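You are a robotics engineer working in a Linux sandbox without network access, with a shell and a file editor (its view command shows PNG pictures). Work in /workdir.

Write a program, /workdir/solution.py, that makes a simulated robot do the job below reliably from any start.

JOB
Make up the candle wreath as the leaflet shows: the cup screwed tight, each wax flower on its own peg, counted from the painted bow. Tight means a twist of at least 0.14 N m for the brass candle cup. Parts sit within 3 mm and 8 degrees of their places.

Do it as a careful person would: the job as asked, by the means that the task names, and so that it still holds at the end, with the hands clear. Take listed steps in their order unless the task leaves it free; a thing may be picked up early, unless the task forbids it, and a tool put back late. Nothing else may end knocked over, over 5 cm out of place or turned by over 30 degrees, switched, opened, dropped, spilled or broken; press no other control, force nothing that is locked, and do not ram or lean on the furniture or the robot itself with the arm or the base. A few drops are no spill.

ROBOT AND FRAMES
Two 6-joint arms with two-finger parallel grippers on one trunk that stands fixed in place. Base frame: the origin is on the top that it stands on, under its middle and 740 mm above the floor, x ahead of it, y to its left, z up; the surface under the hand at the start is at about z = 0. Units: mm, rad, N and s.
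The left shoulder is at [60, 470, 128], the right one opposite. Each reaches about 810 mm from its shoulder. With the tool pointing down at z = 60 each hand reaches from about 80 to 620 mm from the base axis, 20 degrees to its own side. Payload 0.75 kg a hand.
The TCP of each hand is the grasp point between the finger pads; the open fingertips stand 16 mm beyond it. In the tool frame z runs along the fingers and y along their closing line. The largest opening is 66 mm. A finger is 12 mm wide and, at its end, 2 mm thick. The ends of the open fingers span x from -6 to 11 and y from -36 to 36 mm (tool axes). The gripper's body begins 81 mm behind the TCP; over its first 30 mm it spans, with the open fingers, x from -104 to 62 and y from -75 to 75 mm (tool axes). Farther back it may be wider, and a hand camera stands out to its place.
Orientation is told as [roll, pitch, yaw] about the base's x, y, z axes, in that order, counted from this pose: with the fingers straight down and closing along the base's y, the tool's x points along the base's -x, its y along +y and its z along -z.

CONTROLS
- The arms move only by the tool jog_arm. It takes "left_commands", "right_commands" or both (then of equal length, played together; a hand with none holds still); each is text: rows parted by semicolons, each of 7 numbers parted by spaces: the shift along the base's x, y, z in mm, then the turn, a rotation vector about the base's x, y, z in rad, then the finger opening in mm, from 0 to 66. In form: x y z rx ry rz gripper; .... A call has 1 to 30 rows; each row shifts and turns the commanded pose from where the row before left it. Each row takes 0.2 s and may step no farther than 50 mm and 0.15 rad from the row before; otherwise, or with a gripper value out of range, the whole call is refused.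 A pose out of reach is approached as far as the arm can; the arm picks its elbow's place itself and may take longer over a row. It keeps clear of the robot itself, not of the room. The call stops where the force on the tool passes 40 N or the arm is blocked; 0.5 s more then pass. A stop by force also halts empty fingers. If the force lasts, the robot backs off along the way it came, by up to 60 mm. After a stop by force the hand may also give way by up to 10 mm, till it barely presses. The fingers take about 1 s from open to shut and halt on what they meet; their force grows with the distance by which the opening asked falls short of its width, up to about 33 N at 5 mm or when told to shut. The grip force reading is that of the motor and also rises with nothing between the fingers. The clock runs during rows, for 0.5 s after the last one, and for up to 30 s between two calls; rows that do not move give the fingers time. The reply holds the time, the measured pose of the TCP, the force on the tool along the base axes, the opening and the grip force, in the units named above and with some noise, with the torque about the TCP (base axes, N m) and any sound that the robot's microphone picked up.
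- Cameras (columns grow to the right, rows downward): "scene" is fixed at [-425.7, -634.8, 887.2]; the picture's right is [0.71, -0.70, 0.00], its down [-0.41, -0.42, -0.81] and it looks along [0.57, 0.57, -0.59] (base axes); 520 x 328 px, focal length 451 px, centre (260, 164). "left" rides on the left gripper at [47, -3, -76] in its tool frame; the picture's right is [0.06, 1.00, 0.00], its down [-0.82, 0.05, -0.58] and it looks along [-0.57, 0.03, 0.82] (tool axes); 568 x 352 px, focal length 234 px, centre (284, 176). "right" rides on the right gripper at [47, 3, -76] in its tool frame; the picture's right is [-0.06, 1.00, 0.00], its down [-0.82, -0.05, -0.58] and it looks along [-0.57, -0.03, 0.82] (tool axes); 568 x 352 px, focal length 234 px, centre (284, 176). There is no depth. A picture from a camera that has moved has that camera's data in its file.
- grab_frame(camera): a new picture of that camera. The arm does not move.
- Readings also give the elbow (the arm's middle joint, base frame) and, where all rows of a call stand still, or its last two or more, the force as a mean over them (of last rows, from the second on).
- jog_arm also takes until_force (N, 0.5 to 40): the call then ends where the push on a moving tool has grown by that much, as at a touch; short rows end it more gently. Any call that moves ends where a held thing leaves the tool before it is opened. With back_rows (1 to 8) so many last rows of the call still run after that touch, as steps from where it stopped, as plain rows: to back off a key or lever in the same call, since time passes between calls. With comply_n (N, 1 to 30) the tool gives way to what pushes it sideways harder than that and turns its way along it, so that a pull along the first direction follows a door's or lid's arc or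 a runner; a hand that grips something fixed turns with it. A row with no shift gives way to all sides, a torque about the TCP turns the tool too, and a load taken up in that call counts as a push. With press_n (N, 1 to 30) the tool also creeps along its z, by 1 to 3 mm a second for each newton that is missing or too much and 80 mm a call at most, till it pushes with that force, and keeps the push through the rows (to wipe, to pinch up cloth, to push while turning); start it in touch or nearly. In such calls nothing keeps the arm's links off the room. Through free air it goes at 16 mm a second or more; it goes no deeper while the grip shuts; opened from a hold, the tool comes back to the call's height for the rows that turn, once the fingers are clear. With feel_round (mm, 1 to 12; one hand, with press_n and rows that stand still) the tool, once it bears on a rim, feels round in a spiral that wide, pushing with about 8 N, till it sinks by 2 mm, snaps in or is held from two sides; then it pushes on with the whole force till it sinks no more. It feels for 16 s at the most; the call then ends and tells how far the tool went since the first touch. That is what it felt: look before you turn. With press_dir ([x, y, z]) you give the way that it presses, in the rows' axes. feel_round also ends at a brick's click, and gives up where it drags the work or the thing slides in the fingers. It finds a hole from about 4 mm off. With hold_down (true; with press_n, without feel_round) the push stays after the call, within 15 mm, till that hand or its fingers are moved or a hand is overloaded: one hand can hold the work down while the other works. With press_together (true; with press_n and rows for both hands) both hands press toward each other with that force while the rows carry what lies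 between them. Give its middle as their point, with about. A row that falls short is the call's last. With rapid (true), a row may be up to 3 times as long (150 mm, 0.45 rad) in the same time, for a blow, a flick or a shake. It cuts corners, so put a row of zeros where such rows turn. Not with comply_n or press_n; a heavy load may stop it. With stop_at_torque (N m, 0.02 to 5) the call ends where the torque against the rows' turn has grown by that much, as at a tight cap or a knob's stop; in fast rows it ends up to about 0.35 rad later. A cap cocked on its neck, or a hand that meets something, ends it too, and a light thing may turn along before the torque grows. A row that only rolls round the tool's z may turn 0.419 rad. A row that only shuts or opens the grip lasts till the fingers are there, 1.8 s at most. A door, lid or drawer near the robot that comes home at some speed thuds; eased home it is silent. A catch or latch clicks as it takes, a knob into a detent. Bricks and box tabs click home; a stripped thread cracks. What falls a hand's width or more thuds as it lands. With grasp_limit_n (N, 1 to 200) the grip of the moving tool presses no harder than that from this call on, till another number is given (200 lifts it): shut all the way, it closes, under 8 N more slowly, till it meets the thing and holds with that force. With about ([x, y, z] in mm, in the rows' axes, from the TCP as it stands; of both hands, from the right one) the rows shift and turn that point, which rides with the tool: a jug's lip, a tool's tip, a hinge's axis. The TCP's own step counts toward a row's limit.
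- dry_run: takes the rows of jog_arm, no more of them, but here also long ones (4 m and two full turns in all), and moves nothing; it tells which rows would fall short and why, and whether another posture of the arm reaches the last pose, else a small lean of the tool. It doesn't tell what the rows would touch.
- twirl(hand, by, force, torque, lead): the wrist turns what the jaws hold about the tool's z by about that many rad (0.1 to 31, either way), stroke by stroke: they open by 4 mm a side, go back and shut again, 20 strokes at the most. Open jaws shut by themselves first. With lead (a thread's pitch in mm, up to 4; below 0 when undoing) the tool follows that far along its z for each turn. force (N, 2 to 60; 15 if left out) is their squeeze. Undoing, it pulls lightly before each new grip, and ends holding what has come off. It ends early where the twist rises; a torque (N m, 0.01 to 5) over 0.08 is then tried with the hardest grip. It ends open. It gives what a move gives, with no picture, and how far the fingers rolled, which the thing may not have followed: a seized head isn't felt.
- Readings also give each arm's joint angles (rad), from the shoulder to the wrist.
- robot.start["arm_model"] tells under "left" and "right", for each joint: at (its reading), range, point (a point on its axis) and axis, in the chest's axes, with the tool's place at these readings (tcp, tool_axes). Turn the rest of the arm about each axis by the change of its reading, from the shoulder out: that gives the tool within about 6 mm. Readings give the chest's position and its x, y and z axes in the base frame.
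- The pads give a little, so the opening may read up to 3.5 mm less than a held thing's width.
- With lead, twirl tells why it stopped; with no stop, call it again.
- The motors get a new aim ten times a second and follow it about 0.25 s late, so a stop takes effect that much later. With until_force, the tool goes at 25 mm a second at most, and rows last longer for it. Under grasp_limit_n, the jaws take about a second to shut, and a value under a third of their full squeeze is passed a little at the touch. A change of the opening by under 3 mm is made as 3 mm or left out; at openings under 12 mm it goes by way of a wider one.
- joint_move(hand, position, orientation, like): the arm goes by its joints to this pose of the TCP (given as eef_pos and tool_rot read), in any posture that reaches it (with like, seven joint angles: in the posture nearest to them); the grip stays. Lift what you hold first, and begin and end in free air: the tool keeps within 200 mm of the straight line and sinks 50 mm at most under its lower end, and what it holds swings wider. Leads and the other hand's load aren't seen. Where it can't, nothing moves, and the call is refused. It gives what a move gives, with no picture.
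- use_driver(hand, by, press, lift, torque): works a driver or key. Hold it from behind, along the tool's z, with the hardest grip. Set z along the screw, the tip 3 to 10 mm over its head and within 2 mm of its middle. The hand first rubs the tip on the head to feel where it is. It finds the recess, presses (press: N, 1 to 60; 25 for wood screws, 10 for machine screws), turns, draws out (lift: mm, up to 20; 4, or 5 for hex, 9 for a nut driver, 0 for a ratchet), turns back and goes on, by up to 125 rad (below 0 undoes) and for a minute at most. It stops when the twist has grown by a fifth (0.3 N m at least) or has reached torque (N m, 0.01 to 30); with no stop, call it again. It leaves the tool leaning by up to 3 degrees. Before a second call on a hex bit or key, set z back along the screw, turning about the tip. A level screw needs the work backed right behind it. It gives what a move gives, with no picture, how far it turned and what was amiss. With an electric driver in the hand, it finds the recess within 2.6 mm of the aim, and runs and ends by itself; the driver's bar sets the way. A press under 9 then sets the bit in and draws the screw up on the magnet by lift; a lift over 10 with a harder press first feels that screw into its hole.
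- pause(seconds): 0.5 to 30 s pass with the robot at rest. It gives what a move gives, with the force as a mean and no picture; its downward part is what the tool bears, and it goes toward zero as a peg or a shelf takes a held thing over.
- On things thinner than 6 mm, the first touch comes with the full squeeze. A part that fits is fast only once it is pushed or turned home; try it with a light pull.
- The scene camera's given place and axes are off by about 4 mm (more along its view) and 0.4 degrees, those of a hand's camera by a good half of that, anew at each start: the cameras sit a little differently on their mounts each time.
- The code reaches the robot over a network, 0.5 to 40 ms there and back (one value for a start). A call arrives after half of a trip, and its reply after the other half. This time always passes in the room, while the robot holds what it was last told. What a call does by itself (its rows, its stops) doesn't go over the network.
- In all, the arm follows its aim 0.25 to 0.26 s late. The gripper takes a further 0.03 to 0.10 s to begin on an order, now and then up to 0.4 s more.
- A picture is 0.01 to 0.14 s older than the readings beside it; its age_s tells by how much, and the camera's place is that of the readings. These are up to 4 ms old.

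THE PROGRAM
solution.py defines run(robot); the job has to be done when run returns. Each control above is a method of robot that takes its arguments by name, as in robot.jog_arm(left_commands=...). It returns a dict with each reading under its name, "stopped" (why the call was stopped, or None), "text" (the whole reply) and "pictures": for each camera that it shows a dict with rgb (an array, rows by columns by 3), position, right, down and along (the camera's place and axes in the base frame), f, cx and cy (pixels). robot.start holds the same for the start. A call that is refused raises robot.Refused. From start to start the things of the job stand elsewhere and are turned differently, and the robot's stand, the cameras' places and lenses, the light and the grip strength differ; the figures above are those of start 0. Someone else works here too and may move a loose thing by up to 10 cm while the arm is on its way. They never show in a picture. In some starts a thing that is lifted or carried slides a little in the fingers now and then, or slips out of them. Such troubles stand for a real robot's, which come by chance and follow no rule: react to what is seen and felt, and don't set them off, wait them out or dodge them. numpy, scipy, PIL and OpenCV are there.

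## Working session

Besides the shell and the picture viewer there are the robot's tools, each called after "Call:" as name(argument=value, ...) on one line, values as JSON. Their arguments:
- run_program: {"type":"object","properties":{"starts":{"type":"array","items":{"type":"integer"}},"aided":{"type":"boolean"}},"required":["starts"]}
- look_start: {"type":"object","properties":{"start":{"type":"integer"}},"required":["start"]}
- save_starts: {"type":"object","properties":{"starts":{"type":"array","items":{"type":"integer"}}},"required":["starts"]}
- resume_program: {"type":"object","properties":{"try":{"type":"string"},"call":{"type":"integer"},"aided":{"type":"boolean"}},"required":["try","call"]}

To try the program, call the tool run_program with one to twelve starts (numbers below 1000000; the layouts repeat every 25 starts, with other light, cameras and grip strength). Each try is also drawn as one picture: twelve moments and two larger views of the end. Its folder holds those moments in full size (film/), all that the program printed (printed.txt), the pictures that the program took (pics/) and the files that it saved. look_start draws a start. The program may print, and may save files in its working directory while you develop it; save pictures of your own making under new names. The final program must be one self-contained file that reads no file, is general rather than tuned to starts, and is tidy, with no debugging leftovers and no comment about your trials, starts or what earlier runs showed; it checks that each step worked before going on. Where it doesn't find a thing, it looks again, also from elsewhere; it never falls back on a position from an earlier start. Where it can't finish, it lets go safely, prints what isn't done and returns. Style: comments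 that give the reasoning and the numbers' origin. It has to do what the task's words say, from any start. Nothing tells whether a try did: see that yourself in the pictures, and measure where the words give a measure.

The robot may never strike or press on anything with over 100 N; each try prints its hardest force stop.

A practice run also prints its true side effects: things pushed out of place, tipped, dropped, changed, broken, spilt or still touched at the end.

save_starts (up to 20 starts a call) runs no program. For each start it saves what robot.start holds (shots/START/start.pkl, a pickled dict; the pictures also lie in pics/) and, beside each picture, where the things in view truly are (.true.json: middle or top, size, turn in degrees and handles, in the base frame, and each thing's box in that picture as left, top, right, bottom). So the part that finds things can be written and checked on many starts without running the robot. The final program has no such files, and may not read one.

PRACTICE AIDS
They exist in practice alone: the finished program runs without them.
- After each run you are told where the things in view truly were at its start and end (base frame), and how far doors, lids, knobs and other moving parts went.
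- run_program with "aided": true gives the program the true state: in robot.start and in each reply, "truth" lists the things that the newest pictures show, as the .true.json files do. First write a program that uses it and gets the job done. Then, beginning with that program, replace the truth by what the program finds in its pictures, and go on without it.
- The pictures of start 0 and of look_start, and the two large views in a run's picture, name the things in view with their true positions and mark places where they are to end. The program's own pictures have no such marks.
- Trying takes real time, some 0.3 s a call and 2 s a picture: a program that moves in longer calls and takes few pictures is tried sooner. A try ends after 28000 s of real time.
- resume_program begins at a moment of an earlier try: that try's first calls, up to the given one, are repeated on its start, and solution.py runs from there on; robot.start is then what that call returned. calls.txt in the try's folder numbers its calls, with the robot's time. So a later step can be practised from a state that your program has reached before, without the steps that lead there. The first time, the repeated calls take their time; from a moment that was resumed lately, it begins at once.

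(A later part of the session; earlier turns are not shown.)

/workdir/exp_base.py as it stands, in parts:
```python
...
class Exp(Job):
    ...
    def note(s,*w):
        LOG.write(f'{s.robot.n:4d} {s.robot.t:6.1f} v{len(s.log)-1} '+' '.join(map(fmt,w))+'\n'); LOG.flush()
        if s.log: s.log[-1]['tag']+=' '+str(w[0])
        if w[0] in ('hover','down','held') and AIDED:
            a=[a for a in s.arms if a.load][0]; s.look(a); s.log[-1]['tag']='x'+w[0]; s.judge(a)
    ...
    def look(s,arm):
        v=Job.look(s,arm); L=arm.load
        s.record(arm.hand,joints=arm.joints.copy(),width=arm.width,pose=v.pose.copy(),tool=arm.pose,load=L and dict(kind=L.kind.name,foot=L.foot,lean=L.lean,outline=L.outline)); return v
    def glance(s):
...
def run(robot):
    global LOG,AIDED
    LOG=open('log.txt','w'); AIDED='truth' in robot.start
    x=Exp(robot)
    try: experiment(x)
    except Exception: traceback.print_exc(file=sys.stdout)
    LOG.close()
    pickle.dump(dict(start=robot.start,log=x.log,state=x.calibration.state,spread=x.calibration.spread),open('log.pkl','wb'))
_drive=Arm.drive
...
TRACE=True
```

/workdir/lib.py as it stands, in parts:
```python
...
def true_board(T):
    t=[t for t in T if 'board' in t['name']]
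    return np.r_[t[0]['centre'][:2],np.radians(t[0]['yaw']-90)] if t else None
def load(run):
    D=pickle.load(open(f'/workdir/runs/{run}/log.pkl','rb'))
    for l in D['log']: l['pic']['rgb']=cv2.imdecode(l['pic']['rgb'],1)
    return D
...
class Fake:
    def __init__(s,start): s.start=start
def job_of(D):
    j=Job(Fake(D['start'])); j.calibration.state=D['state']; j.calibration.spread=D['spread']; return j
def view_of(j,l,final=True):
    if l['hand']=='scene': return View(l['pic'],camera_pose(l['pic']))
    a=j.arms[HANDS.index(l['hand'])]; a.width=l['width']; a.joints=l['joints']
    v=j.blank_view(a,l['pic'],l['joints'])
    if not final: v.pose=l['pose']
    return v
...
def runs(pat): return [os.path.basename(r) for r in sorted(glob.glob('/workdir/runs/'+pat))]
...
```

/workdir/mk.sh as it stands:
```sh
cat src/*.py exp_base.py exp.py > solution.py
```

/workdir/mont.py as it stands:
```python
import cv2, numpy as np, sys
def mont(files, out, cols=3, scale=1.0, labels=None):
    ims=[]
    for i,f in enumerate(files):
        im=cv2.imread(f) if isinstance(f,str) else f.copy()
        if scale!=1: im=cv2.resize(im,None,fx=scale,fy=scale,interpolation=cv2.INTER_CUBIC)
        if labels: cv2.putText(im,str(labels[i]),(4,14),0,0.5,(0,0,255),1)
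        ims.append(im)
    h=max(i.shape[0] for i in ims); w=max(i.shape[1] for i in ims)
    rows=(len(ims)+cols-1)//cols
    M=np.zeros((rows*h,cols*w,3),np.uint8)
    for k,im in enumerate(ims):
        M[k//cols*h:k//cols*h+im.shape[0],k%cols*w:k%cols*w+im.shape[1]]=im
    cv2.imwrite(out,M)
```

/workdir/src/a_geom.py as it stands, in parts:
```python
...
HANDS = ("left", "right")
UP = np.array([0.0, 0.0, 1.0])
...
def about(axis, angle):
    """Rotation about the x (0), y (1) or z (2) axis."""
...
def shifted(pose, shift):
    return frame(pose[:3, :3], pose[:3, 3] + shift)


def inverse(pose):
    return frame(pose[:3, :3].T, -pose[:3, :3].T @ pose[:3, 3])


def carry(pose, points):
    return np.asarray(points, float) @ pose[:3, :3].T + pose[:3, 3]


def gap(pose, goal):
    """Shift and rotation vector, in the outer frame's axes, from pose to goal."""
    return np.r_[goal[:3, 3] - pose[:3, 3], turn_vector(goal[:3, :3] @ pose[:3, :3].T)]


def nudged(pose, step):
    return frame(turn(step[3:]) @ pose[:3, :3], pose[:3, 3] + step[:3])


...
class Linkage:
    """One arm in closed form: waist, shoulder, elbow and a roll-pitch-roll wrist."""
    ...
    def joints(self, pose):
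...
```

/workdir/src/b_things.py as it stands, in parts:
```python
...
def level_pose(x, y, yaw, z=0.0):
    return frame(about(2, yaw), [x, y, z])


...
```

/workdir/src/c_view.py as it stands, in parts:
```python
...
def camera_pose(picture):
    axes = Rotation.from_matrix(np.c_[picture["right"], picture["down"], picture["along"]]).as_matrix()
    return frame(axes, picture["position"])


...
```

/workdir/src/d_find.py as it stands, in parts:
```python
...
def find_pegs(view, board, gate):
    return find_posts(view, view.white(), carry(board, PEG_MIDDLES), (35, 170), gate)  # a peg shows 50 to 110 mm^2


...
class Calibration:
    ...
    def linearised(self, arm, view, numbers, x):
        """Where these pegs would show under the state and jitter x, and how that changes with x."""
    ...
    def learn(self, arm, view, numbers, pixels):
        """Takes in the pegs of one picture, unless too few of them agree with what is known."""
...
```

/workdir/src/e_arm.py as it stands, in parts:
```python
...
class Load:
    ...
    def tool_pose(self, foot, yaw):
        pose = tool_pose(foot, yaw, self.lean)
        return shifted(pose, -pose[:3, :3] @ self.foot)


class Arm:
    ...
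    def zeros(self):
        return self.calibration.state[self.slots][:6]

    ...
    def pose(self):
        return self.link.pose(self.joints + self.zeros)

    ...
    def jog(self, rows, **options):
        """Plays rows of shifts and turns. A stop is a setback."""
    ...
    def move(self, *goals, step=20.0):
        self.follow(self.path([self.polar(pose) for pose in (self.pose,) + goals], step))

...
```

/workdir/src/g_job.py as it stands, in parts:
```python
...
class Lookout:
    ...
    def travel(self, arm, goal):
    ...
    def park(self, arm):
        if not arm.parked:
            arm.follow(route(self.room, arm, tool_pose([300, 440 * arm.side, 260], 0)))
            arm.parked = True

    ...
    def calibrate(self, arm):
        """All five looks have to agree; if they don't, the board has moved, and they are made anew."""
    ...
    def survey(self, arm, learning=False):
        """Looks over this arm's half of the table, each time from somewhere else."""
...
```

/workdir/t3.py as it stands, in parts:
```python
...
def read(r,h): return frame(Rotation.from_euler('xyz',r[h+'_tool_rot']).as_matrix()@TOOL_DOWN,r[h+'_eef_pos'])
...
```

```bash
cd /workdir && sed 's/  */ /g' runs/017_start1/log.txt
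```

```text
 3 6.9 v-1 start [298.1, -442.8, 261.6] [0.008, -0.002, -0.003] [0.106, -0.389, 0.0, 1.848, 0.009, 1.681, 0.112] cam-read [-0.1 -0. 0.1 1.9 2.5 -0.1] F [6.0, 0.8, 4.0]
 7 15.1 v-1 travel [270.7, 47.0, 107.2] [0.012, -0.019, -2.498] [1.185, 0.843, 0.0, 0.649, -0.002, 1.67, -2.602] cam-read [ 0.7 -1.6 -0.4 4.6 -4.8 1.8] F [-6.3, -15.1, -3.1]
 9 15.9 v-1 still [270.7, 47.0, 107.2] [0.012, -0.019, -2.498] [1.185, 0.843, 0.0, 0.649, -0.002, 1.67, -2.602] cam-read [ 0.7 -1.5 -0.4 4.6 -4.8 1.7] F [-5.5, -13.9, -2.6]
 11 16.7 v-1 still [270.8, 47.0, 107.2] [0.012, -0.017, -2.498] [1.185, 0.843, 0.0, 0.649, -0.002, 1.672, -2.602] cam-read [ 0.7 -1.5 -0.4 3.5 -3.2 1.8] F [-5.9, -12.8, -2.3]
 13 17.5 v-1 still [270.8, 47.0, 107.1] [0.012, -0.017, -2.498] [1.185, 0.843, 0.0, 0.649, -0.002, 1.672, -2.602] cam-read [ 0.7 -1.5 -0.3 3.6 -3.2 1.8] F [-4.5, -12.2, -2.0]
 15 18.9 v-1 moved [275.4, 49.6, 56.3] [0.005, -0.014, -2.503] [1.176, 0.86, 0.0, 0.787, 0.003, 1.51, -2.604] cam-read [ 0.8 -1.7 -0.4 4.2 -3.4 0.8] F [0.2, 1.5, 3.0]
 17 19.7 v-1 still [275.4, 49.6, 56.1] [0.005, -0.016, -2.503] [1.176, 0.86, 0.0, 0.787, 0.003, 1.51, -2.604] cam-read [ 0.8 -1.8 -0.5 5. -4.9 0.8] F [1.2, 1.3, 3.0]
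 19 20.5 v-1 still [275.4, 49.5, 55.8] [0.005, -0.016, -2.503] [1.176, 0.86, 0.0, 0.787, 0.003, 1.51, -2.604] cam-read [ 0.7 -1.6 -0.2 4.4 -4.7 0.8] F [0.1, 2.0, 1.7]
 21 21.3 v-1 still [275.3, 49.1, 55.4] [0.005, -0.016, -2.503] [1.176, 0.86, 0.0, 0.787, 0.003, 1.51, -2.604] cam-read [ 0.8 -1.4 0.1 4. -4.6 0.7] F [0.9, 1.1, 2.7]
 23 22.1 v-1 step [274.1, 46.7, 51.8] [0.012, -0.026, -2.508] [1.176, 0.86, 0.0, 0.801, 0.003, 1.508, -2.599] cam-read [ 1.2 -1.6 -0.5 3.6 -3.9 -0.1] F [0.6, 3.9, 1.9]
 25 22.9 v-1 step [273.5, 45.0, 51.3] [0.017, -0.035, -2.51] [1.176, 0.86, 0.0, 0.801, 0.002, 1.517, -2.599] cam-read [ 0.8 -1.8 -0.2 4.3 -5.1 1.9] F [-2.6, -6.1, -1.2]
 27 23.7 v-1 step [274.2, 46.3, 51.3] [0.014, -0.03, -2.51] [1.176, 0.862, 0.0, 0.799, 0.002, 1.511, -2.599] cam-read [ 0.7 -1.8 -0.5 4.5 -5.4 1.9] F [2.4, 5.2, 1.8]
 29 24.5 v-1 step [274.3, 46.4, 51.1] [0.014, -0.03, -2.51] [1.176, 0.862, 0.0, 0.799, 0.002, 1.511, -2.599] cam-read [ 0.6 -1.9 -0.4 4.6 -5.5 1.9] F [-1.8, -5.4, -0.7]
 31 25.3 v-1 step [274.4, 45.3, 51.0] [0.019, -0.031, -2.51] [1.176, 0.862, 0.0, 0.799, 0.0, 1.515, -2.599] cam-read [ 0.8 -1.6 -0.3 4.1 -4. 1.7] F [-2.1, -6.4, -1.6]
 33 26.2 v-1 step [273.3, 43.9, 53.5] [0.025, -0.038, -2.51] [1.178, 0.862, 0.0, 0.791, -0.002, 1.532, -2.597] cam-read [ 0.7 -1.4 -0.3 5.3 -3.7 1.5] F [0.3, -0.4, 1.9]
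 35 27.0 v-1 step [273.8, 45.2, 53.3] [0.021, -0.035, -2.51] [1.178, 0.862, 0.0, 0.791, -0.002, 1.527, -2.597] cam-read [ 0.8 -1.9 0. 4.9 -5.2 1.4] F [-0.7, -0.7, 0.7]
 37 27.8 v-1 step [274.2, 46.6, 53.3] [0.017, -0.028, -2.51] [1.178, 0.862, 0.0, 0.791, -0.002, 1.518, -2.597] cam-read [ 0.9 -1.6 -0.4 5.1 -5.3 1.4] F [0.1, 1.6, 1.4]
```

```bash
cd /workdir && sed -n 122,138p runs/015_start1/log.txt | cut -c1-200 | sed 's/  */ /g; s/trail0 \[[^]]*\]//'; grep -v "^      d\|tighten\|truth cup\|learn\|above\|board \[.*\] 0" runs/015_start1/log.txt | sed -n '28,120p' | sed 's/  */ /g; s/board \[.*//' | cut -c1-120
```

```text
 d 1 asked [ 0 0 0 -2 -3 0] short [ 0 1 2 -2 -5 0]  xyz asked [0.7 0.4 0. ] got [0.1 0. 1.3] F [ 1 2 -3]
 d 1 asked [ 0 6 0 -2 -5 0] short [ 0 8 -5 1 9 -2]  xyz asked [ 0.6 0.3 -3.5] got [ 1.3 1.7 -0.6] F [ 4 10 0]
 d 1 asked [0 5 0 0 5 0] short [ 0 5 -2 0 7 0]  xyz asked [-0.7 -1.4 -2.9] got [-0. -0.1 -0.5] F [2 7 0]
 d 1 asked [0 0 0 1 6 0] short [ 2 -1 1 0 1 3]  xyz asked [-0.7 -1.3 -0. ] got [ 0.2 -1.2 -0.1] F [ 0 0 -1]
 d 1 asked [0 0 0 4 2 0] short [ 1 2 9 3 -11 -1]  xyz asked [-0.9 -0. -0. ] got [ 0.2 -0.7 3.6] F [ -6 -13 -3]
 d 1 asked [ 0 11 0 5 -5 0] short [ 0 3 5 -3 -2 1]  xyz asked [-1.1 0.6 -5.9] got [-1. 1.8 -2.8] F [-3 -6 -1]
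 d 1 asked [ 0 6 0 -2 3 0] short [-1 3 -4 1 1 -1]  xyz asked [-0.1 -1.2 -3.2] got [-0.5 -1.7 -2.6] F [0 2 2]
 126 168.2 v35 hover [-0.46 -0.56 10.54]
 truth: off seat [1. 1.] foot z 34.0 (est 34.1) tilt 1 board [ 273. 50. -189.01] F [0.4, 1.9, 1.7]
 d 1 asked [ 0 5 0 6 -10 0] short [ -1 -13 24 -5 -20 0]  xyz asked [-0.6 2.3 -3. ] got [-2.1 3.3 -3.2] F [-2 -6 2]
 d 1 asked [ 0 5 0 -8 -1 0] short [-3 3 -3 0 4 -3]  xyz asked [ 1.6 -1. -3. ] got [ 0.4 -0.1 -2.1] F [-1 -4 7]
 d 1 asked [ 0 5 0 0 -2 0] short [ 0 1 7 2 -2 -2]  xyz asked [-0. -0. -3.] got [ 1. 1. -0.5] F [-2 -6 10]
 d 1 asked [ 0 5 0 0 -2 0] short [ 1 4 -3 2 8 0]  xyz asked [-0. -0. -3.] got [ 1.7 1. -1.3] F [ 2 -1 11]
 d 1 asked [ 0 5 0 0 -2 0] short [ 1 -1 6 0 1 0]  xyz asked [-0. -0. -3.] got [ 1.1 1.1 -2. ] F [ -4 -12 12]
 d 1 asked [ 0 5 0 0 -2 0] short [ 0 3 2 1 -2 0]  xyz asked [-0. -0. -3.] got [ 0.1 0.5 -0.5] F [ 0 -1 16]
 134 173.5 v36 down 0.44 [ 3.82 3.8 -3.18]
 truth: off seat [4. 4.] foot z 13.0 (est 20.5) tilt 27 board [ 273. 50. -189.01] F [-5.4, -13.8, -1.1]
 201 223.3 v70 review [278.2 46.5 168.65] 0.81 1.00
 201 223.3 v70 PLAN rose on peg 1 left 0.00 0.00 direct
 215 238.8 v73 beside [-0.62 0.38 0. ] 0.94 dz -1.54
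 217 240.8 v74 held [ 0.9 -0.33 21.82] 0.92 36.60
 truth: off seat [-22. 232.6] foot z 0.0 (est -1.5) tilt 0 
 220 244.7 v76 seat [ 2.52 -0.13 0. ]
 222 246.2 v77 seat [-0.23 0.04 0. ]
 230 253.1 v77 hover [ 0.18 -0.25 14.73]
 truth: off seat [0.43 1.38] foot z 35.0 (est 34.4) tilt 2 
 238 258.5 v78 down 7.18 [ 0.02 -2.36 5.34]
 truth: off seat [ 0.43 -1.62] foot z 25.0 (est 25.0) tilt 3 
 239 258.5 v79 SETBACK the rose didn't go down onto its seat
 243 264.0 v80 hover [ 0.1 -0.1 7.17]
 truth: off seat [-36.57 164.38] foot z 6.0 (est 6.9) tilt 4 
 251 269.3 v81 down -1.04 [ 1.63 -5.59 -1.09]
 truth: off seat [-35.57 160.38] foot z 0.0 (est -1.3) tilt 0 
 255 272.9 v83 review [280.49 47.41 167.94] 0.64 1.00
 255 272.9 v83 PLAN rose on peg 1 left 0.00 0.00 direct
 267 283.6 v86 beside [-0.25 -0.12 0. ] 0.92 dz 0.09
 274 288.9 v87 held [-0.85 -0.5 20.41] 0.89 36.30
 truth: off seat [-34.57 160.38] foot z 0.0 (est 0.1) tilt 0 
 277 291.6 v89 seat [ 0.51 -2.06 0. ]
 279 293.1 v90 seat [0.36 0.04 0. ]
 292 303.8 v90 hover [ 0.32 1.08 16.44]
 truth: off seat [1.43 1.38] foot z 36.0 (est 36.3) tilt 1 
 300 309.5 v91 down 8.21 [-0.19 -3.79 8.11]
 truth: off seat [ 1.43 -3.62] foot z 26.0 (est 27.8) tilt 4 
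 301 309.5 v92 SETBACK the rose didn't go down onto its seat
 307 316.3 v93 hover [ 0.26 -0.02 4.8 ]
 truth: off seat [-36.57 164.38] foot z 3.0 (est 4.9) tilt 5 
 314 320.9 v94 down 0.26 [ 0.75 -3.36 0.16]
 truth: off seat [-36.57 161.38] foot z 0.0 (est -0.1) tilt 0 
 318 324.5 v96 review [281.37 47.39 274.81] 0.63 1.00
 318 324.5 v96 PLAN rose on peg 1 right 0.00 0.32 direct
 331 339.6 v99 beside [-0.25 0.25 0. ] 0.90 dz 0.08
 334 341.6 v100 held [ 1.94 -0.76 20.24] 0.94 36.30
 truth: off seat [ 54.43 -213.62] foot z 0.0 (est 0.1) tilt 0 
 337 345.6 v102 seat [-0.76 -0.54 0. ]
 339 347.0 v103 seat [-0.06 0.01 0. ]
 343 351.1 v103 hover [ 0.29 0.24 13.68]
 truth: off seat [-14. -89.4] foot z 34.0 (est 33.6) tilt 1 
 351 356.4 v104 down 7.19 [-0.24 0.17 4.48]
 truth: off seat [-15. -89.4] foot z 24.0 (est 24.2) tilt 1 
 352 356.4 v105 SETBACK the rose didn't go down onto its seat
 367 371.9 v106 hover [-0.01 0.57 4.35]
 truth: off seat [ 89.08 -160.8 ] foot z 4.0 (est 4.5) tilt 1 
 374 376.5 v107 down -0.06 [2.41 0.43 0.04]
 truth: off seat [ 91.08 -159.8 ] foot z 0.0 (est -0.2) tilt 0 
 378 380.8 v109 review [ 279.56 45.87 -190.2 ] 0.79 1.00
 378 380.8 v109 PLAN succulent on peg 2 right 0.00 0.00 direct
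 386 389.4 v112 beside [-0.12 -0.5 0. ] 0.93 dz -1.15
 389 391.4 v113 held [-2.18 -0.52 19.33] 0.85 33.60
 truth: off seat [-203.6 -169. ] foot z 1.0 (est -1.2) tilt 1 
 392 394.9 v115 seat [2.13 0.07 0. ]
 394 396.4 v116 seat [-0.02 0.13 0. ]
 405 405.8 v116 hover [ 0.23 0.05 15.72]
 truth: off seat [ 0.4 -2. ] foot z 38.0 (est 35.8) tilt 1 
 417 414.2 v117 down -2.84 [ 0.73 2.32 -2.44]
 truth: off seat [ 0.4 -0. ] foot z 20.0 (est 17.9) tilt 0 
 421 416.5 v119 placed [0.25 0.12 0. ] 0.69
 421 416.5 v119 PLAN peony on peg 3 right 0.00 0.18 direct
 431 426.4 v122 beside [-0.88 0.38 0. ] 0.90 dz -1.58
 434 428.9 v123 held [ 0.04 -0.22 20.93] 0.80 36.80
 truth: off seat [ 59.94 -331.85] foot z 1.0 (est -1.6) tilt 1 
 437 432.6 v125 seat [0.21 0.62 0. ]
 439 434.1 v126 seat [-0.19 -0.24 0. ]
 452 444.9 v126 hover [-0.1 -0.11 16.44]
 truth: off seat [-0.06 -0.85] foot z 40.0 (est 36.5) tilt 2 
 464 453.3 v127 down -3.61 [ 0.78 2.14 -3.61]
 truth: off seat [-0.06 1.15] foot z 20.0 (est 16.1) tilt 1 
 468 456.1 v129 placed [0.38 1. 0. ] 0.93
 468 456.1 v129 PLAN daisy on peg 4 left 0.00 0.60 direct
 479 469.4 v132 beside [-1. 0. 0.] 0.91 dz -2.32
 482 471.9 v133 held [ 1.06 -0.77 18.89] 0.89 36.80
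 truth: off seat [ 28.96 231.99] foot z 0.0 (est -2.3) tilt 1 
 485 476.7 v135 seat [-0.56 1.71 0. ]
 487 478.2 v136 seat [-0.41 -0.18 0. ]
 500 488.9 v136 hover [-0.42 0.03 10.96]
 truth: off seat [-0.04 0.99] foot z 33.0 (est 31.3) tilt 0 
 510 495.8 v137 down -2.36 [ 0.49 -0.56 -2.46]
 truth: off seat [ 0.96 -0.01] foot z 20.0 (est 17.5) tilt 0 
 514 498.6 v139 placed [ 1.12 -0.38 0. ] 0.93
 514 498.6 v139 PLAN succulent on peg 5 left 0.00 0.25 direct
 524 510.0 v142 beside [-0.62 0. 0. ] 0.93 dz -0.04
 532 516.3 v143 held [-0.03 -0.72 20.36] 0.92 34.70
 truth: off seat [-148.27 -42.6 ] foot z 0.0 (est -0.0) tilt 0 
 535 520.3 v145 seat [-0.1 0.58 0. ]
 537 521.7 v146 seat [-0.14 0.25 0. ]
 547 530.6 v146 hover [-0.36 0.11 14.63]
 truth: off seat [2.07 1.39] foot z 36.0 (est 34.3) tilt 1 
 552 533.6 v147 down 14.42 [ 0.53 -2.13 13.42]
 truth: off seat [ 3.07 -0.61] foot z 34.0 (est 33.2) tilt 1 
 553 533.6 v148 SETBACK the succulent didn't go down onto its seat
```

```bash
cd /workdir && python3 - <<'E'
s=open('exp_base.py').read()
s=s.replace("tool=arm.pose,load=","tool=arm.pose,reading=arm.reading.copy(),angles=arm.reply[arm.hand+'_joint angles'],load=")
s=s.replace("if w[0] in ('hover','down','held') and AIDED:","if w[0] in ('hover','down','held') and AIDED and any(a.load for a in s.arms):")
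s=s.replace("state=x.calibration.state,spread","extra=getattr(x,'extra',None),state=x.calibration.state,spread")
open('exp_base.py','w').write(s)
E
cat > exp.py <<'E'
def experiment(x):
    global TRACE; TRACE=False
    x.extra=E=[]
    for a in x.arms: x.calibrate(a); x.survey(a,True)
    a=x.arms[1]; pt=np.array([0,0,20.])
    for r,yaw in ((565,2.0),(480,-1.0),(350,0.5)):
        h=1.0; p=a.link.shoulder*[1,1,0]+about(2,h)[:,0]*r+UP*125
        G=tool_pose(p,h+yaw); x.travel(a,shifted(G,UP*25)); a.move(G); a.move(G)
        def rec(name,k): E.append((r,name,k,about(2,-h)@(carry(a.pose,pt)-carry(G,pt)),a.joints.copy(),a.reply['right_force']))
        def dz(total,n,rest=1,**o): a.jog([np.r_[0,0,total/n,0,0,0]]*n+[np.zeros(6)]*rest,**o)
        for name,n in (('fast',1),('mid',3),('slow',8)):
            for k in range(5):
                dz(30,2,0); dz(-30,n); rec(name,k)
                dz(-12,max(1,n//2)); rec(name+'+',k); dz(12,1,0)
        for k in range(5):
            dz(30,2,0); dz(-30,3); rec('prepress',k)
            a.jog([np.zeros(6)]*3,press_n=2,press_dir=[0,0,-1]); rec('press',k); 
            a.trail=np.zeros(6); a.move(G)
E
sh mk.sh
```

```text
(no output)
```

Call:
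run_program(starts=[1,114], aided=true)

```text
start 1: the program ran to its end; ended at 368 s after 290 calls; force stops 0; side effects: none; picture: runs/018_start1/film.png
truly, at the start (base frame, mm): wreath board middle [272.0, 52.0, 15.0], turned -98.0 degrees; wreath rose middle [320.0, 316.0, 20.0], turned 145.0 degrees; wreath succulent middle [34.0, -188.0, 15.0], turned -150.0 degrees; wreath peony middle [345.0, -358.0, 16.0], turned 94.0 degrees; wreath daisy middle [356.0, 226.0, 10.0], turned 39.0 degrees; wreath succulent middle [277.0, 414.0, 15.0], turned -156.0 degrees; wreath rose middle [260.0, -200.0, 20.0], turned 79.0 degrees; wreath blossom middle [72.0, 148.0, 12.0], turned -50.0 degrees; wreath succulent middle [114.0, 83.0, 15.0], turned 107.0 degrees; wreath peony middle [236.0, 253.0, 16.0], turned 69.0 degrees; pillar candle middle [167.0, -126.0, 39.0], turned -8.0 degrees; china drip ring middle [422.0, 435.0, 6.0], turned 177.0 degrees; brass candle cup middle [343.0, -131.0, 13.0], turned 13.0 degrees; candle wreath leaflet middle [529.0, 135.0, 133.0], turned -97.0 degrees; tall upright middle [365.0, -537.0, 107.0], turned -90.0 degrees; short upright middle [315.0, -537.0, 65.0], turned -90.0 degrees
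truly, at the end (base frame, mm): wreath board middle [272.0, 52.0, 15.0], turned -98.0 degrees; wreath rose middle [320.0, 316.0, 20.0], turned 145.0 degrees; wreath succulent middle [34.0, -188.0, 15.0], turned -150.0 degrees; wreath daisy middle [356.0, 226.0, 10.0], turned 39.0 degrees; wreath succulent middle [277.0, 414.0, 15.0], turned -156.0 degrees; wreath rose middle [260.0, -200.0, 20.0], turned 79.0 degrees; wreath blossom middle [72.0, 148.0, 12.0], turned -50.0 degrees; wreath succulent middle [114.0, 83.0, 15.0], turned 107.0 degrees; wreath peony middle [236.0, 253.0, 16.0], turned 69.0 degrees; pillar candle middle [167.0, -126.0, 39.0], turned -8.0 degrees; china drip ring middle [422.0, 435.0, 6.0], turned 177.0 degrees; brass candle cup middle [343.0, -131.0, 13.0], turned 13.0 degrees; short upright middle [315.0, -537.0, 65.0], turned -90.0 degrees; tall upright middle [365.0, -537.0, 107.0], turned -90.0 degrees; header sign middle [190.0, -550.0, 31.0], turned -90.0 degrees; sign rest middle [190.0, -550.0, 8.0], turned -90.0 degrees

start 114: the program ran to its end; ended at 362 s after 290 calls; force stops 0; side effects: none; picture: runs/018_start114/film.png
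truly, at the start (base frame, mm): wreath board middle [268.0, 113.0, 15.0], turned 11.0 degrees; wreath rose middle [228.0, 425.0, 20.0], turned -167.0 degrees; wreath succulent middle [486.0, 35.0, 15.0], turned -167.0 degrees; wreath peony middle [180.0, -97.0, 16.0], turned -153.0 degrees; wreath daisy middle [405.0, 536.0, 10.0], turned 94.0 degrees; wreath succulent middle [571.0, 423.0, 15.0], turned -52.0 degrees; wreath rose middle [477.0, 142.0, 20.0], turned -16.0 degrees; wreath blossom middle [224.0, 347.0, 12.0], turned 60.0 degrees; wreath succulent middle [384.0, -99.0, 15.0], turned 73.0 degrees; wreath peony middle [477.0, 261.0, 16.0], turned -88.0 degrees; pillar candle middle [318.0, -148.0, 39.0], turned -104.0 degrees; china drip ring middle [409.0, 390.0, 6.0], turned -63.0 degrees; brass candle cup middle [475.0, -162.0, 13.0], turned -88.0 degrees; candle wreath leaflet middle [638.0, 153.0, 133.0], turned -93.0 degrees; tall upright middle [465.0, -437.0, 107.0], turned -90.0 degrees; short upright middle [415.0, -437.0, 65.0], turned -90.0 degrees
truly, at the end (base frame, mm): wreath board middle [268.0, 113.0, 15.0], turned 11.0 degrees; wreath rose middle [228.0, 425.0, 20.0], turned -167.0 degrees; wreath succulent middle [486.0, 35.0, 15.0], turned -167.0 degrees; wreath peony middle [180.0, -97.0, 16.0], turned -153.0 degrees; wreath daisy middle [405.0, 536.0, 10.0], turned 94.0 degrees; wreath succulent middle [571.0, 423.0, 15.0], turned -52.0 degrees; wreath rose middle [477.0, 142.0, 20.0], turned -16.0 degrees; wreath blossom middle [224.0, 347.0, 12.0], turned 60.0 degrees; wreath succulent middle [384.0, -99.0, 15.0], turned 73.0 degrees; wreath peony middle [477.0, 261.0, 16.0], turned -88.0 degrees; pillar candle middle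 [318.0, -148.0, 39.0], turned -104.0 degrees; china drip ring middle [409.0, 390.0, 6.0], turned -63.0 degrees; brass candle cup middle [475.0, -162.0, 13.0], turned -88.0 degrees
```

```bash
cd /workdir && cat > t21.py <<'E'
from lib import *
from scipy.optimize import least_squares
np.set_printoptions(precision=1)
for run in runs('018_*'):
    D=load(run); E=D['extra']; print(run)
    for r in (565,480,350):
        for name in ('fast','mid','slow'):
            A=np.array([e[3] for e in E if e[:2]==(r,name)]); B=np.array([e[3] for e in E if e[:2]==(r,name+'+')])
            print(r,name,'rad',A[:,0],'tan',A[:,1],'z',A[:,2],' +12: rad',(B-A)[:,0],'tan',(B-A)[:,1].mean().round(1),'z',(B-A)[:,2].mean().round(1))
        A=np.array([e[3] for e in E if e[:2]==(r,'prepress')]); B=np.array([e[3] for e in E if e[:2]==(r,'press')])
        print(r,'press rad',(B-A)[:,0],'tan',(B-A)[:,1],'z',(B-A)[:,2])
    for hand in HANDS:
        L=[l for l in D['log'] if l['hand']==hand]
        link=Linkage(D['start'],hand); m=D['start']['arm_model'][hand]
        for src in ('reading','angles'):
            def res(p,base):
                o=[]
                for l in L:
                    T=l['reading'] if src=='reading' else link.pose(np.array(l['angles'])[[0,1,3,4,5,6]]+link.low-np.array(m['range'])[[0,1,3,4,5,6],0])
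                    M=nudged(M0,p[:6]); C=nudged(T@M,p[6:]*base); o.append(gap(C,camera_pose(l['pic']))*[1,1,1,300,300,300])
                return np.ravel(o)
            M0=inverse(L[0]['reading'])@camera_pose(L[0]['pic'])
            for base in (0,1):
                f=least_squares(res,np.zeros(12),args=(base,)); print(hand,src,base,'rms',np.round(f.fun.reshape(-1,6).std(0)/[1,1,1,.3,.3,.3],2).tolist(),f.x[6:]*[1,1,1,1e3,1e3,1e3]*base,nudged(M0,f.x[:6])[:3,3])
E
python3 t21.py
```

```text
018_start1
565 fast rad [-5.2 -7.5 -6.5 -6.4 -6.3] tan [ 0.1 -0.4 -0.6 -0.5 -0.4] z [-14.4 -17.1 -16.6 -14.9 -15.3]  +12: rad [-1.   1.7 -1.1 -1.1  0.6] tan -0.0 z -11.6
565 mid rad [-5.8 -5.7 -7.5 -7.2 -5.9] tan [-0.4 -0.3 -0.4 -0.1 -0.4] z [-16.1 -17.2 -16.1 -17.2 -17.2]  +12: rad [-0.3 -0.7  1.1 -0.1 -0.6] tan 0.0 z -11.0
565 slow rad [-6.  -5.2 -6.  -5.4 -6.3] tan [-0.3 -0.   0.1 -1.1 -0.1] z [-15.9 -18.5 -16.9 -16.6 -16.9]  +12: rad [-0.4 -1.6 -1.3 -0.8 -0.4] tan 0.0 z -11.9
565 press rad [-0.2  0.2 -0.5  0.1  0.2] tan [ 0.2  0.1  0.  -0.1  0.3] z [-4.2 -4.1 -4.3 -3.8 -2.9]
480 fast rad [4.1 3.  6.7 5.3 5.5] tan [-2.  -1.8 -1.9 -1.6 -2.3] z [ 9.4  7.8 15.8 15.1 12.7]  +12: rad [-1.5 -0.8 -0.8  0.1  0.7] tan 0.1 z -9.6
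480 mid rad [3.2 2.5 4.8 3.5 3.2] tan [-2.  -1.3 -1.5 -2.  -2. ] z [ 9.4  8.6 13.2  9.6 11. ]  +12: rad [ 0.9  0.6 -0.8 -0.6 -0.3] tan -0.1 z -9.0
480 slow rad [3.1 5.  4.3 3.4 3.4] tan [-2.  -2.1 -1.8 -2.  -2.5] z [10.5 13.6 12.2 10.6 11.1]  +12: rad [-0.3 -1.4 -0.7  0.1  0.2] tan -0.1 z -9.7
480 press rad [ 0.1  0.5 -0.1 -0.1 -0.2] tan [ 0.   0.1 -0.2 -0.3  0.2] z [-2.5 -3.1 -2.6 -3.2 -2.1]
350 fast rad [1.5 1.  0.7 0.3 1.9] tan [0.4 1.1 0.8 0.7 0.1] z [2.2 2.2 4.1 4.1 2.9]  +12: rad [ 0.3  0.4 -1.   0.7  1. ] tan 0.1 z -12.3
350 mid rad [2.2 1.3 1.3 2.4 2.1] tan [1.3 1.1 1.9 1.5 1.4] z [2.9 4.1 3.4 3.7 3.6]  +12: rad [ 0.9 -0.3 -0.1 -0.2  0.5] tan -0.1 z -12.0
350 slow rad [1.9 1.9 2.4 2.1 2.4] tan [0.6 0.8 0.5 0.2 0.3] z [ 2.1  2.   1.8  1.  -0.7]  +12: rad [ 0.4  0.3 -0.1  0.7 -1. ] tan 0.0 z -11.5
350 press rad [ 0.1 -0.1  0.  -0.2  0.2] tan [-0.1  0.   0.2 -0.   0.4] z [-2.1 -3.2 -2.4 -2.3 -2.1]
left reading 0 rms [0.25, 0.39, 0.15, 0.73, 1.11, 0.57] [0. 0. 0. 0. 0. 0.] [ 46.9  -3.2 -75.2]
left reading 1 rms [0.2, 0.17, 0.14, 0.52, 0.86, 0.57] [ 0.9 -0.6 -0.3  1.7 -1.5  0.9] [ 47.   -2.8 -75.5]
left angles 0 rms [133.01, 347.34, 65.26, 311.38, 2.0, 1182.1] [0. 0. 0. 0. 0. 0.] [-133.5 -105.9  -80.4]
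left angles 1 rms [58.83, 268.6, 8.59, 61.13, 62.31, 1188.49] [ -13.3 -716.5  179.2  104.4   -1.4  838. ] [ 26.6  93.1 114.7]
right reading 0 rms [0.28, 0.41, 0.17, 0.82, 0.74, 0.87] [0. 0. 0. 0. 0. 0.] [ 46.9   2.3 -76.3]
right reading 1 rms [0.11, 0.13, 0.12, 0.56, 0.31, 0.8] [ 0.1 -1.1  0.8  1.8 -1.9  0. ] [ 47.    2.7 -75.5]
right angles 0 rms [0.37, 0.45, 0.2, 0.86, 1.11, 0.73] [0. 0. 0. 0. 0. 0.] [ 46.8   2.4 -76.3]
right angles 1 rms [0.14, 0.09, 0.22, 0.81, 0.58, 0.75] [ 0.1 -1.5  0.5  0.8 -1.4  2.4] [ 47.    2.9 -75.8]
018_start114
565 fast rad [-7.9 -8.6 -8.1 -5.8 -5.9] tan [0.8 1.1 1.2 2.6 1.1] z [-15.1 -13.7 -13.6 -15.8 -15.5]  +12: rad [-0.7  0.7  0.4 -1.  -0.7] tan 0.0 z -12.2
565 mid rad [-6.6 -8.1 -6.3 -7.7 -5.7] tan [1.2 0.8 1.3 1.3 1.1] z [-16.  -16.1 -15.6 -16.1 -15.5]  +12: rad [-0.7 -0.2 -0.8 -0.  -1.8] tan 0.0 z -11.1
565 slow rad [-7.5 -7.6 -6.8 -6.7 -7.3] tan [2.4 2.2 1.4 1.6 1.6] z [-15.7 -14.2 -16.2 -16.5 -18.4]  +12: rad [-0.2 -0.8 -1.3 -0.3 -0.7] tan -0.0 z -12.0
565 press rad [-0.2  0.4 -0.4  0.1 -1. ] tan [0.  0.1 0.1 0.1 0.1] z [-4.3 -4.7 -4.1 -4.9 -4.9]
480 fast rad [2.1 1.3 2.7 2.2 1.3] tan [-2.4 -1.2 -1.  -0.3 -0.7] z [4.9 2.3 6.5 7.  2.8]  +12: rad [ 0.2 -0.  -0.2 -1.1  1.4] tan 0.1 z -9.3
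480 mid rad [2.5 1.4 1.8 2.9 0.9] tan [-1.1 -0.2 -0.2 -0.3 -0.1] z [5.5 2.4 4.8 5.4 2.7]  +12: rad [-1.8  0.2  0.6 -1.   0.3] tan 0.1 z -9.4
480 slow rad [3.7 1.7 2.3 1.7 3.1] tan [-0.3 -0.8 -0.6  0.2  0.2] z [7.3 3.6 4.8 2.9 4.1]  +12: rad [-0.8 -0.4  0.1  1.4 -0.4] tan -0.0 z -9.0
480 press rad [-0.3  0.4  0.2  0.2 -0.5] tan [-0.1 -0.2 -0.   0.1 -0.2] z [-3.2 -2.3 -2.8 -2.4 -3.7]
350 fast rad [-0.1  0.2  1.   0.4  0.3] tan [3.2 2.5 1.2 1.2 0.9] z [2.7 1.5 3.1 2.9 1.4]  +12: rad [-0.5  0.9 -1.  -0.6 -0.4] tan 0.1 z -12.2
350 mid rad [0.5 0.9 0.4 1.4 1.6] tan [ 2.5  1.5  0.5 -0.3  1.9] z [2.4 2.1 1.  0.5 0.2]  +12: rad [ 1.  -0.8  0.8  0.2 -1.1] tan -0.1 z -12.0
350 slow rad [1.4 1.2 1.5 1.7 1.6] tan [1.5 1.5 0.8 0.6 1.5] z [-0.2 -0.4 -0.1 -0.8 -1.2]  +12: rad [ 0.1  0.3 -0.5  0.2 -1.2] tan -0.2 z -11.9
350 press rad [-0.3 -0.3  0.6  0.8  0.8] tan [-0.   0.  -0.1 -0.1  0.1] z [-2.9 -2.8 -3.3 -2.6 -2. ]
left reading 0 rms [0.36, 0.33, 0.16, 0.7, 0.39, 0.57] [0. 0. 0. 0. 0. 0.] [ 46.7  -2.5 -75.2]
left reading 1 rms [0.13, 0.16, 0.12, 0.63, 0.33, 0.53] [-0.3  1.  -0.5  0.7  0.3  0.8] [ 47.   -2.9 -75.7]
left angles 0 rms [158.95, 332.99, 83.97, 387.01, 1.06, 1031.49] [0. 0. 0. 0. 0. 0.] [-190.8 -134.3  -74.3]
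left angles 1 rms [61.63, 261.53, 9.51, 62.52, 32.77, 1039.07] [  -6.7 -656.5  197.8  -18.9    0.2 1142.6] [ 15.2  30.5 134.3]
right reading 0 rms [0.3, 0.23, 0.23, 0.67, 0.92, 0.81] [0. 0. 0. 0. 0. 0.] [ 46.9   3.  -76.2]
right reading 1 rms [0.12, 0.12, 0.22, 0.47, 0.61, 0.78] [ 0.7  1.   0.5  0.2 -0.   3.3] [ 47.1   2.8 -75.8]
right angles 0 rms [0.44, 0.24, 0.34, 0.83, 0.71, 0.6] [0. 0. 0. 0. 0. 0.] [ 46.9   3.  -76.1]
right angles 1 rms [0.14, 0.1, 0.32, 0.73, 0.65, 0.59] [0.8 0.9 1.4 0.5 0.2 1.8] [ 46.9   2.8 -74.9]
```

```bash
cd /workdir && cat > t22.py <<'E'
from lib import *
def chi(c,arm,view,numbers,pixels):
    here,slope,noise=c.linearised(arm,view,numbers,np.r_[c.state,np.zeros(6)]); return pixels.ravel()-here
for run in runs('018_*'):
    D=load(run)
    for src in ('joints','reading'):
        j=job_of(D); old=D['state'].copy(); O=[]
        for l in D['log']:
            if l['hand']=='scene': continue
            v=view_of(j,l); n,px=find_pegs(v,level_pose(*old[24:],20),8)
            a=j.arms[HANDS.index(l['hand'])]
            if src=='reading': v.joints=a.link.joints(l['reading'])
            if len(n)>=5: O.append((a,v,n,px))
        c=j.calibration; c.__init__(); c.state[24:]=old[24:]
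        ok=[c.learn(*o) for o in O]
        R=np.concatenate([chi(c,*o) for o in O])
        print(run,src,sum(ok),len(ok),'rms px',R.std().round(3),'board err',(c.state[24:]-true_board(D['log'][0]['truth']))[:2],np.degrees(c.state[:6]),np.degrees(c.state[12:18]))
E
python3 t22.py
cat > exp.py <<'E'
def experiment(x):
    global TRACE; TRACE=False
    x.extra=E=[]
    for a in x.arms: x.park(a)
    a=x.arms[1]; pt=np.array([0,0,20.])
    for r,yaw in ((565,2.0),(480,-1.0),(350,0.5)):
        h=1.0; p=a.link.shoulder*[1,1,0]+about(2,h)[:,0]*r+UP*170
        G=tool_pose(p,h+yaw); x.travel(a,shifted(G,UP*25)); a.move(G)
        def rec(name,k): E.append((r,name,k,about(2,-h)@(carry(a.pose,pt)-carry(G,pt)),a.joints.copy(),a.reply['right_force'],a.reply['t']))
        def dz(total,n,rest=1,**o): a.jog([np.r_[0,0,total/n,0,0,0]]*n+[np.zeros(6)]*rest,**o)
        for f,n in ((1,6),(2,6),(4,6),(2,12)):
            for k in range(4):
                a.move(shifted(G,UP*30),G); rec(f'{f} {n} 0',k)
                a.jog([np.zeros(6)]*n,press_n=f,press_dir=[0,0,-1]); rec(f'{f} {n} 1',k)
                a.jog([np.zeros(6)]*n,press_n=f,press_dir=[0,0,-1]); rec(f'{f} {n} 2',k)
    print(a.reply['text'])
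E
sh mk.sh
```

```text
018_start1 joints 12 12 rms px 0.415 board err [ 7.2  -2.69] [-0.36  0.29 -0.01 -0.09 -2.33 -1.23] [-0.67  0.04 -0.14  0.23 -0.18 -1.46]
018_start1 reading 12 12 rms px 0.477 board err [ 6.77 -1.68] [-0.3   0.28  0.05 -0.01 -2.33 -1.23] [-0.63 -0.11 -0.09  0.16 -0.21 -1.47]
018_start114 joints 13 13 rms px 0.321 board err [-0.18  1.41] [ 0.7   0.06 -0.24 -1.04  0.89  0.33] [ 0.37  0.48 -0.14 -0.94 -0.16 -1.57]
018_start114 reading 13 13 rms px 0.313 board err [-0.61 -0.09] [ 0.6   0.12 -0.23 -1.07  0.87  0.36] [ 0.34  0.38 -0.02 -0.93 -0.18 -1.48]
```

Call:
run_program(starts=[114], aided=true)

```text
start 114: the program ran to its end; ended at 305 s after 153 calls; force stops 0; side effects: none; picture: runs/019_start114/film.png
truly, at the start (base frame, mm): wreath board middle [268.0, 113.0, 15.0], turned 11.0 degrees; wreath rose middle [228.0, 425.0, 20.0], turned -167.0 degrees; wreath succulent middle [486.0, 35.0, 15.0], turned -167.0 degrees; wreath peony middle [180.0, -97.0, 16.0], turned -153.0 degrees; wreath daisy middle [405.0, 536.0, 10.0], turned 94.0 degrees; wreath succulent middle [571.0, 423.0, 15.0], turned -52.0 degrees; wreath rose middle [477.0, 142.0, 20.0], turned -16.0 degrees; wreath blossom middle [224.0, 347.0, 12.0], turned 60.0 degrees; wreath succulent middle [384.0, -99.0, 15.0], turned 73.0 degrees; wreath peony middle [477.0, 261.0, 16.0], turned -88.0 degrees; pillar candle middle [318.0, -148.0, 39.0], turned -104.0 degrees; china drip ring middle [409.0, 390.0, 6.0], turned -63.0 degrees; brass candle cup middle [475.0, -162.0, 13.0], turned -88.0 degrees; candle wreath leaflet middle [638.0, 153.0, 133.0], turned -93.0 degrees; tall upright middle [465.0, -437.0, 107.0], turned -90.0 degrees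; short upright middle [415.0, -437.0, 65.0], turned -90.0 degrees
truly, at the end (base frame, mm): wreath board middle [268.0, 113.0, 15.0], turned 11.0 degrees; wreath rose middle [228.0, 425.0, 20.0], turned -167.0 degrees; wreath succulent middle [486.0, 35.0, 15.0], turned -167.0 degrees; wreath peony middle [180.0, -97.0, 16.0], turned -153.0 degrees; wreath daisy middle [405.0, 536.0, 10.0], turned 94.0 degrees; wreath succulent middle [571.0, 423.0, 15.0], turned -52.0 degrees; wreath rose middle [477.0, 142.0, 20.0], turned -16.0 degrees; wreath blossom middle [224.0, 347.0, 12.0], turned 60.0 degrees; wreath succulent middle [384.0, -99.0, 15.0], turned 73.0 degrees; wreath peony middle [477.0, 261.0, 16.0], turned -88.0 degrees; pillar candle middle [318.0, -148.0, 39.0], turned -104.0 degrees; china drip ring middle [409.0, 390.0, 6.0], turned -63.0 degrees; brass candle cup middle [475.0, -162.0, 13.0], turned -88.0 degrees
t: 305.0
left_eef_pos: [296.9, 440.6, 265.8]
left_tool_rot: [-0.011, 0.002, 0.004]
left_force: [0.4, 0.3, -1.3]
left_mean force: [0.17, 0.03, 0.09]
left_wrist_torque: [-0.03, 0.02, 0.01]
left_width: 66.0
left_grasp_force: 0.1
left_joint angles: [0.115, -0.389, 0.0, 1.834, 0.01, 1.698, 0.119]
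left_elbow: [1.9, 477.1, 427.9]
right_eef_pos: [248.4, -177.5, 142.6]
right_tool_rot: [0.005, 0.012, 1.503]
right_force: [0.7, 0.7, 3.0]
right_mean force: [0.63, 1.0, 3.11]
right_wrist_torque: [-0.14, 0.07, 0.02]
right_width: 66.0
right_grasp_force: 0.1
right_joint angles: [0.998, 0.01, 0.0, 1.848, -0.002, 1.297, -0.504]
right_elbow: [93.9, -417.1, 427.1]
right joints allow a turn about the tool's z of: [3.491, -2.443]
chest position: [-0.1, -0.1, 128.0]
chest axes: [[1.0, 0.0, 0.0], [0.0, 1.0, 0.0], [0.0, 0.0, 1.0]]
```

```bash
cd /workdir && cat > t23.py <<'E'
from lib import *
np.set_printoptions(precision=1)
for run in runs('019_*'):
    D=load(run); E=D['extra']; print(run)
    for r in (565,480,350):
        for name in ('1 6','2 6','4 6','2 12'):
            A=[np.array([e[3] for e in E if e[:2]==(r,f'{name} {i}')]) for i in range(3)]
            F=[np.mean([e[5][2] for e in E if e[:2]==(r,f'{name} {i}')]).round(1) for i in range(3)]
            print(r,name,'| z0',A[0][:,2],*[f'| rad {d[:,0]} tan {np.abs(d[:,1]).max():.1f} z {d[:,2].mean():.1f}' for d in (A[1]-A[0],A[2]-A[1])],*F)
E
python3 t23.py
```

```text
019_start114
565 1 6 | z0 [-1.5  5.8  7.3  3.6] | rad [0.1 1.3 0.7 2.1] tan 0.4 z -6.9 | rad [ 0.3 -0.2  0.1 -0.6] tan 0.4 z -9.3 2.0 3.2 4.0
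565 2 6 | z0 [13.6 15.  19.6 19.2] | rad [1.2 0.9 0.2 0.5] tan 0.2 z -16.6 | rad [ 0.  -0.6  0.7  0.3] tan 0.2 z -15.5 3.5 4.2 3.5
565 4 6 | z0 [11.4 19.7 18.2 20.4] | rad [1.5 0.5 0.5 0.5] tan 0.2 z -32.3 | rad [-0.6 -0.3 -0.  -0.4] tan 0.3 z -18.8 1.7 3.4 2.6
565 2 12 | z0 [18.  21.5 18.2 19.3] | rad [ 0.3 -0.2  1.6  1. ] tan 0.3 z -34.4 | rad [-1.2 -0.4 -0.2 -0.8] tan 0.6 z -20.0 1.8 3.9 3.1
480 1 6 | z0 [1.  2.1 3.5 0.2] | rad [-0.2 -0.1  0.1  0.1] tan 0.3 z -3.9 | rad [-0.1 -0.2 -0.1 -0.3] tan 0.3 z -3.3 2.6 3.0 2.3
480 2 6 | z0 [-1.6 -2.6 -5.3 -1.5] | rad [-0.   0.4 -0.6 -0.1] tan 0.4 z -6.9 | rad [-0.6 -0.8  0.5 -0.5] tan 0.3 z -7.3 2.8 2.8 2.3
480 4 6 | z0 [  2.4  -2.5  -8.8 -10.5] | rad [ 0.1  0.  -0.6 -0.2] tan 0.2 z -14.2 | rad [-0.   0.3  0.3 -0.4] tan 0.3 z -13.3 3.2 2.9 3.6
480 2 12 | z0 [ -5.8  -8.5  -8.3 -10.4] | rad [-0.  -0.3 -0.2 -0.6] tan 0.6 z -14.4 | rad [-0.5  0.2 -0.6 -0.5] tan 0.1 z -12.9 2.4 2.7 2.7
350 1 6 | z0 [ 1.8 -3.  -2.9 -3.4] | rad [-0.5 -0.2  0.9 -0.6] tan 0.3 z -2.3 | rad [ 0.4  0.4 -0.4  0.4] tan 0.5 z -2.8 3.1 3.6 3.2
350 2 6 | z0 [-3.  -3.8 -3.5 -4.5] | rad [-0.2 -0.6  0.2  0. ] tan 0.2 z -5.7 | rad [ 0.4  0.1 -0.3 -0.3] tan 0.2 z -4.9 3.3 3.2 3.3
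350 4 6 | z0 [-4.5 -5.7 -5.2 -5.8] | rad [-0.4  0.2  0.7 -0.1] tan 0.3 z -10.4 | rad [ 0.2 -0.2 -0.4  0.1] tan 0.2 z -10.1 3.4 3.0 3.8
350 2 12 | z0 [-5.9 -5.9 -6.7 -6.7] | rad [-0.3 -0.2  0.1  0.6] tan 0.3 z -10.1 | rad [ 0.7  0.   0.1 -0.8] tan 0.2 z -10.5 3.6 3.4 3.6
```

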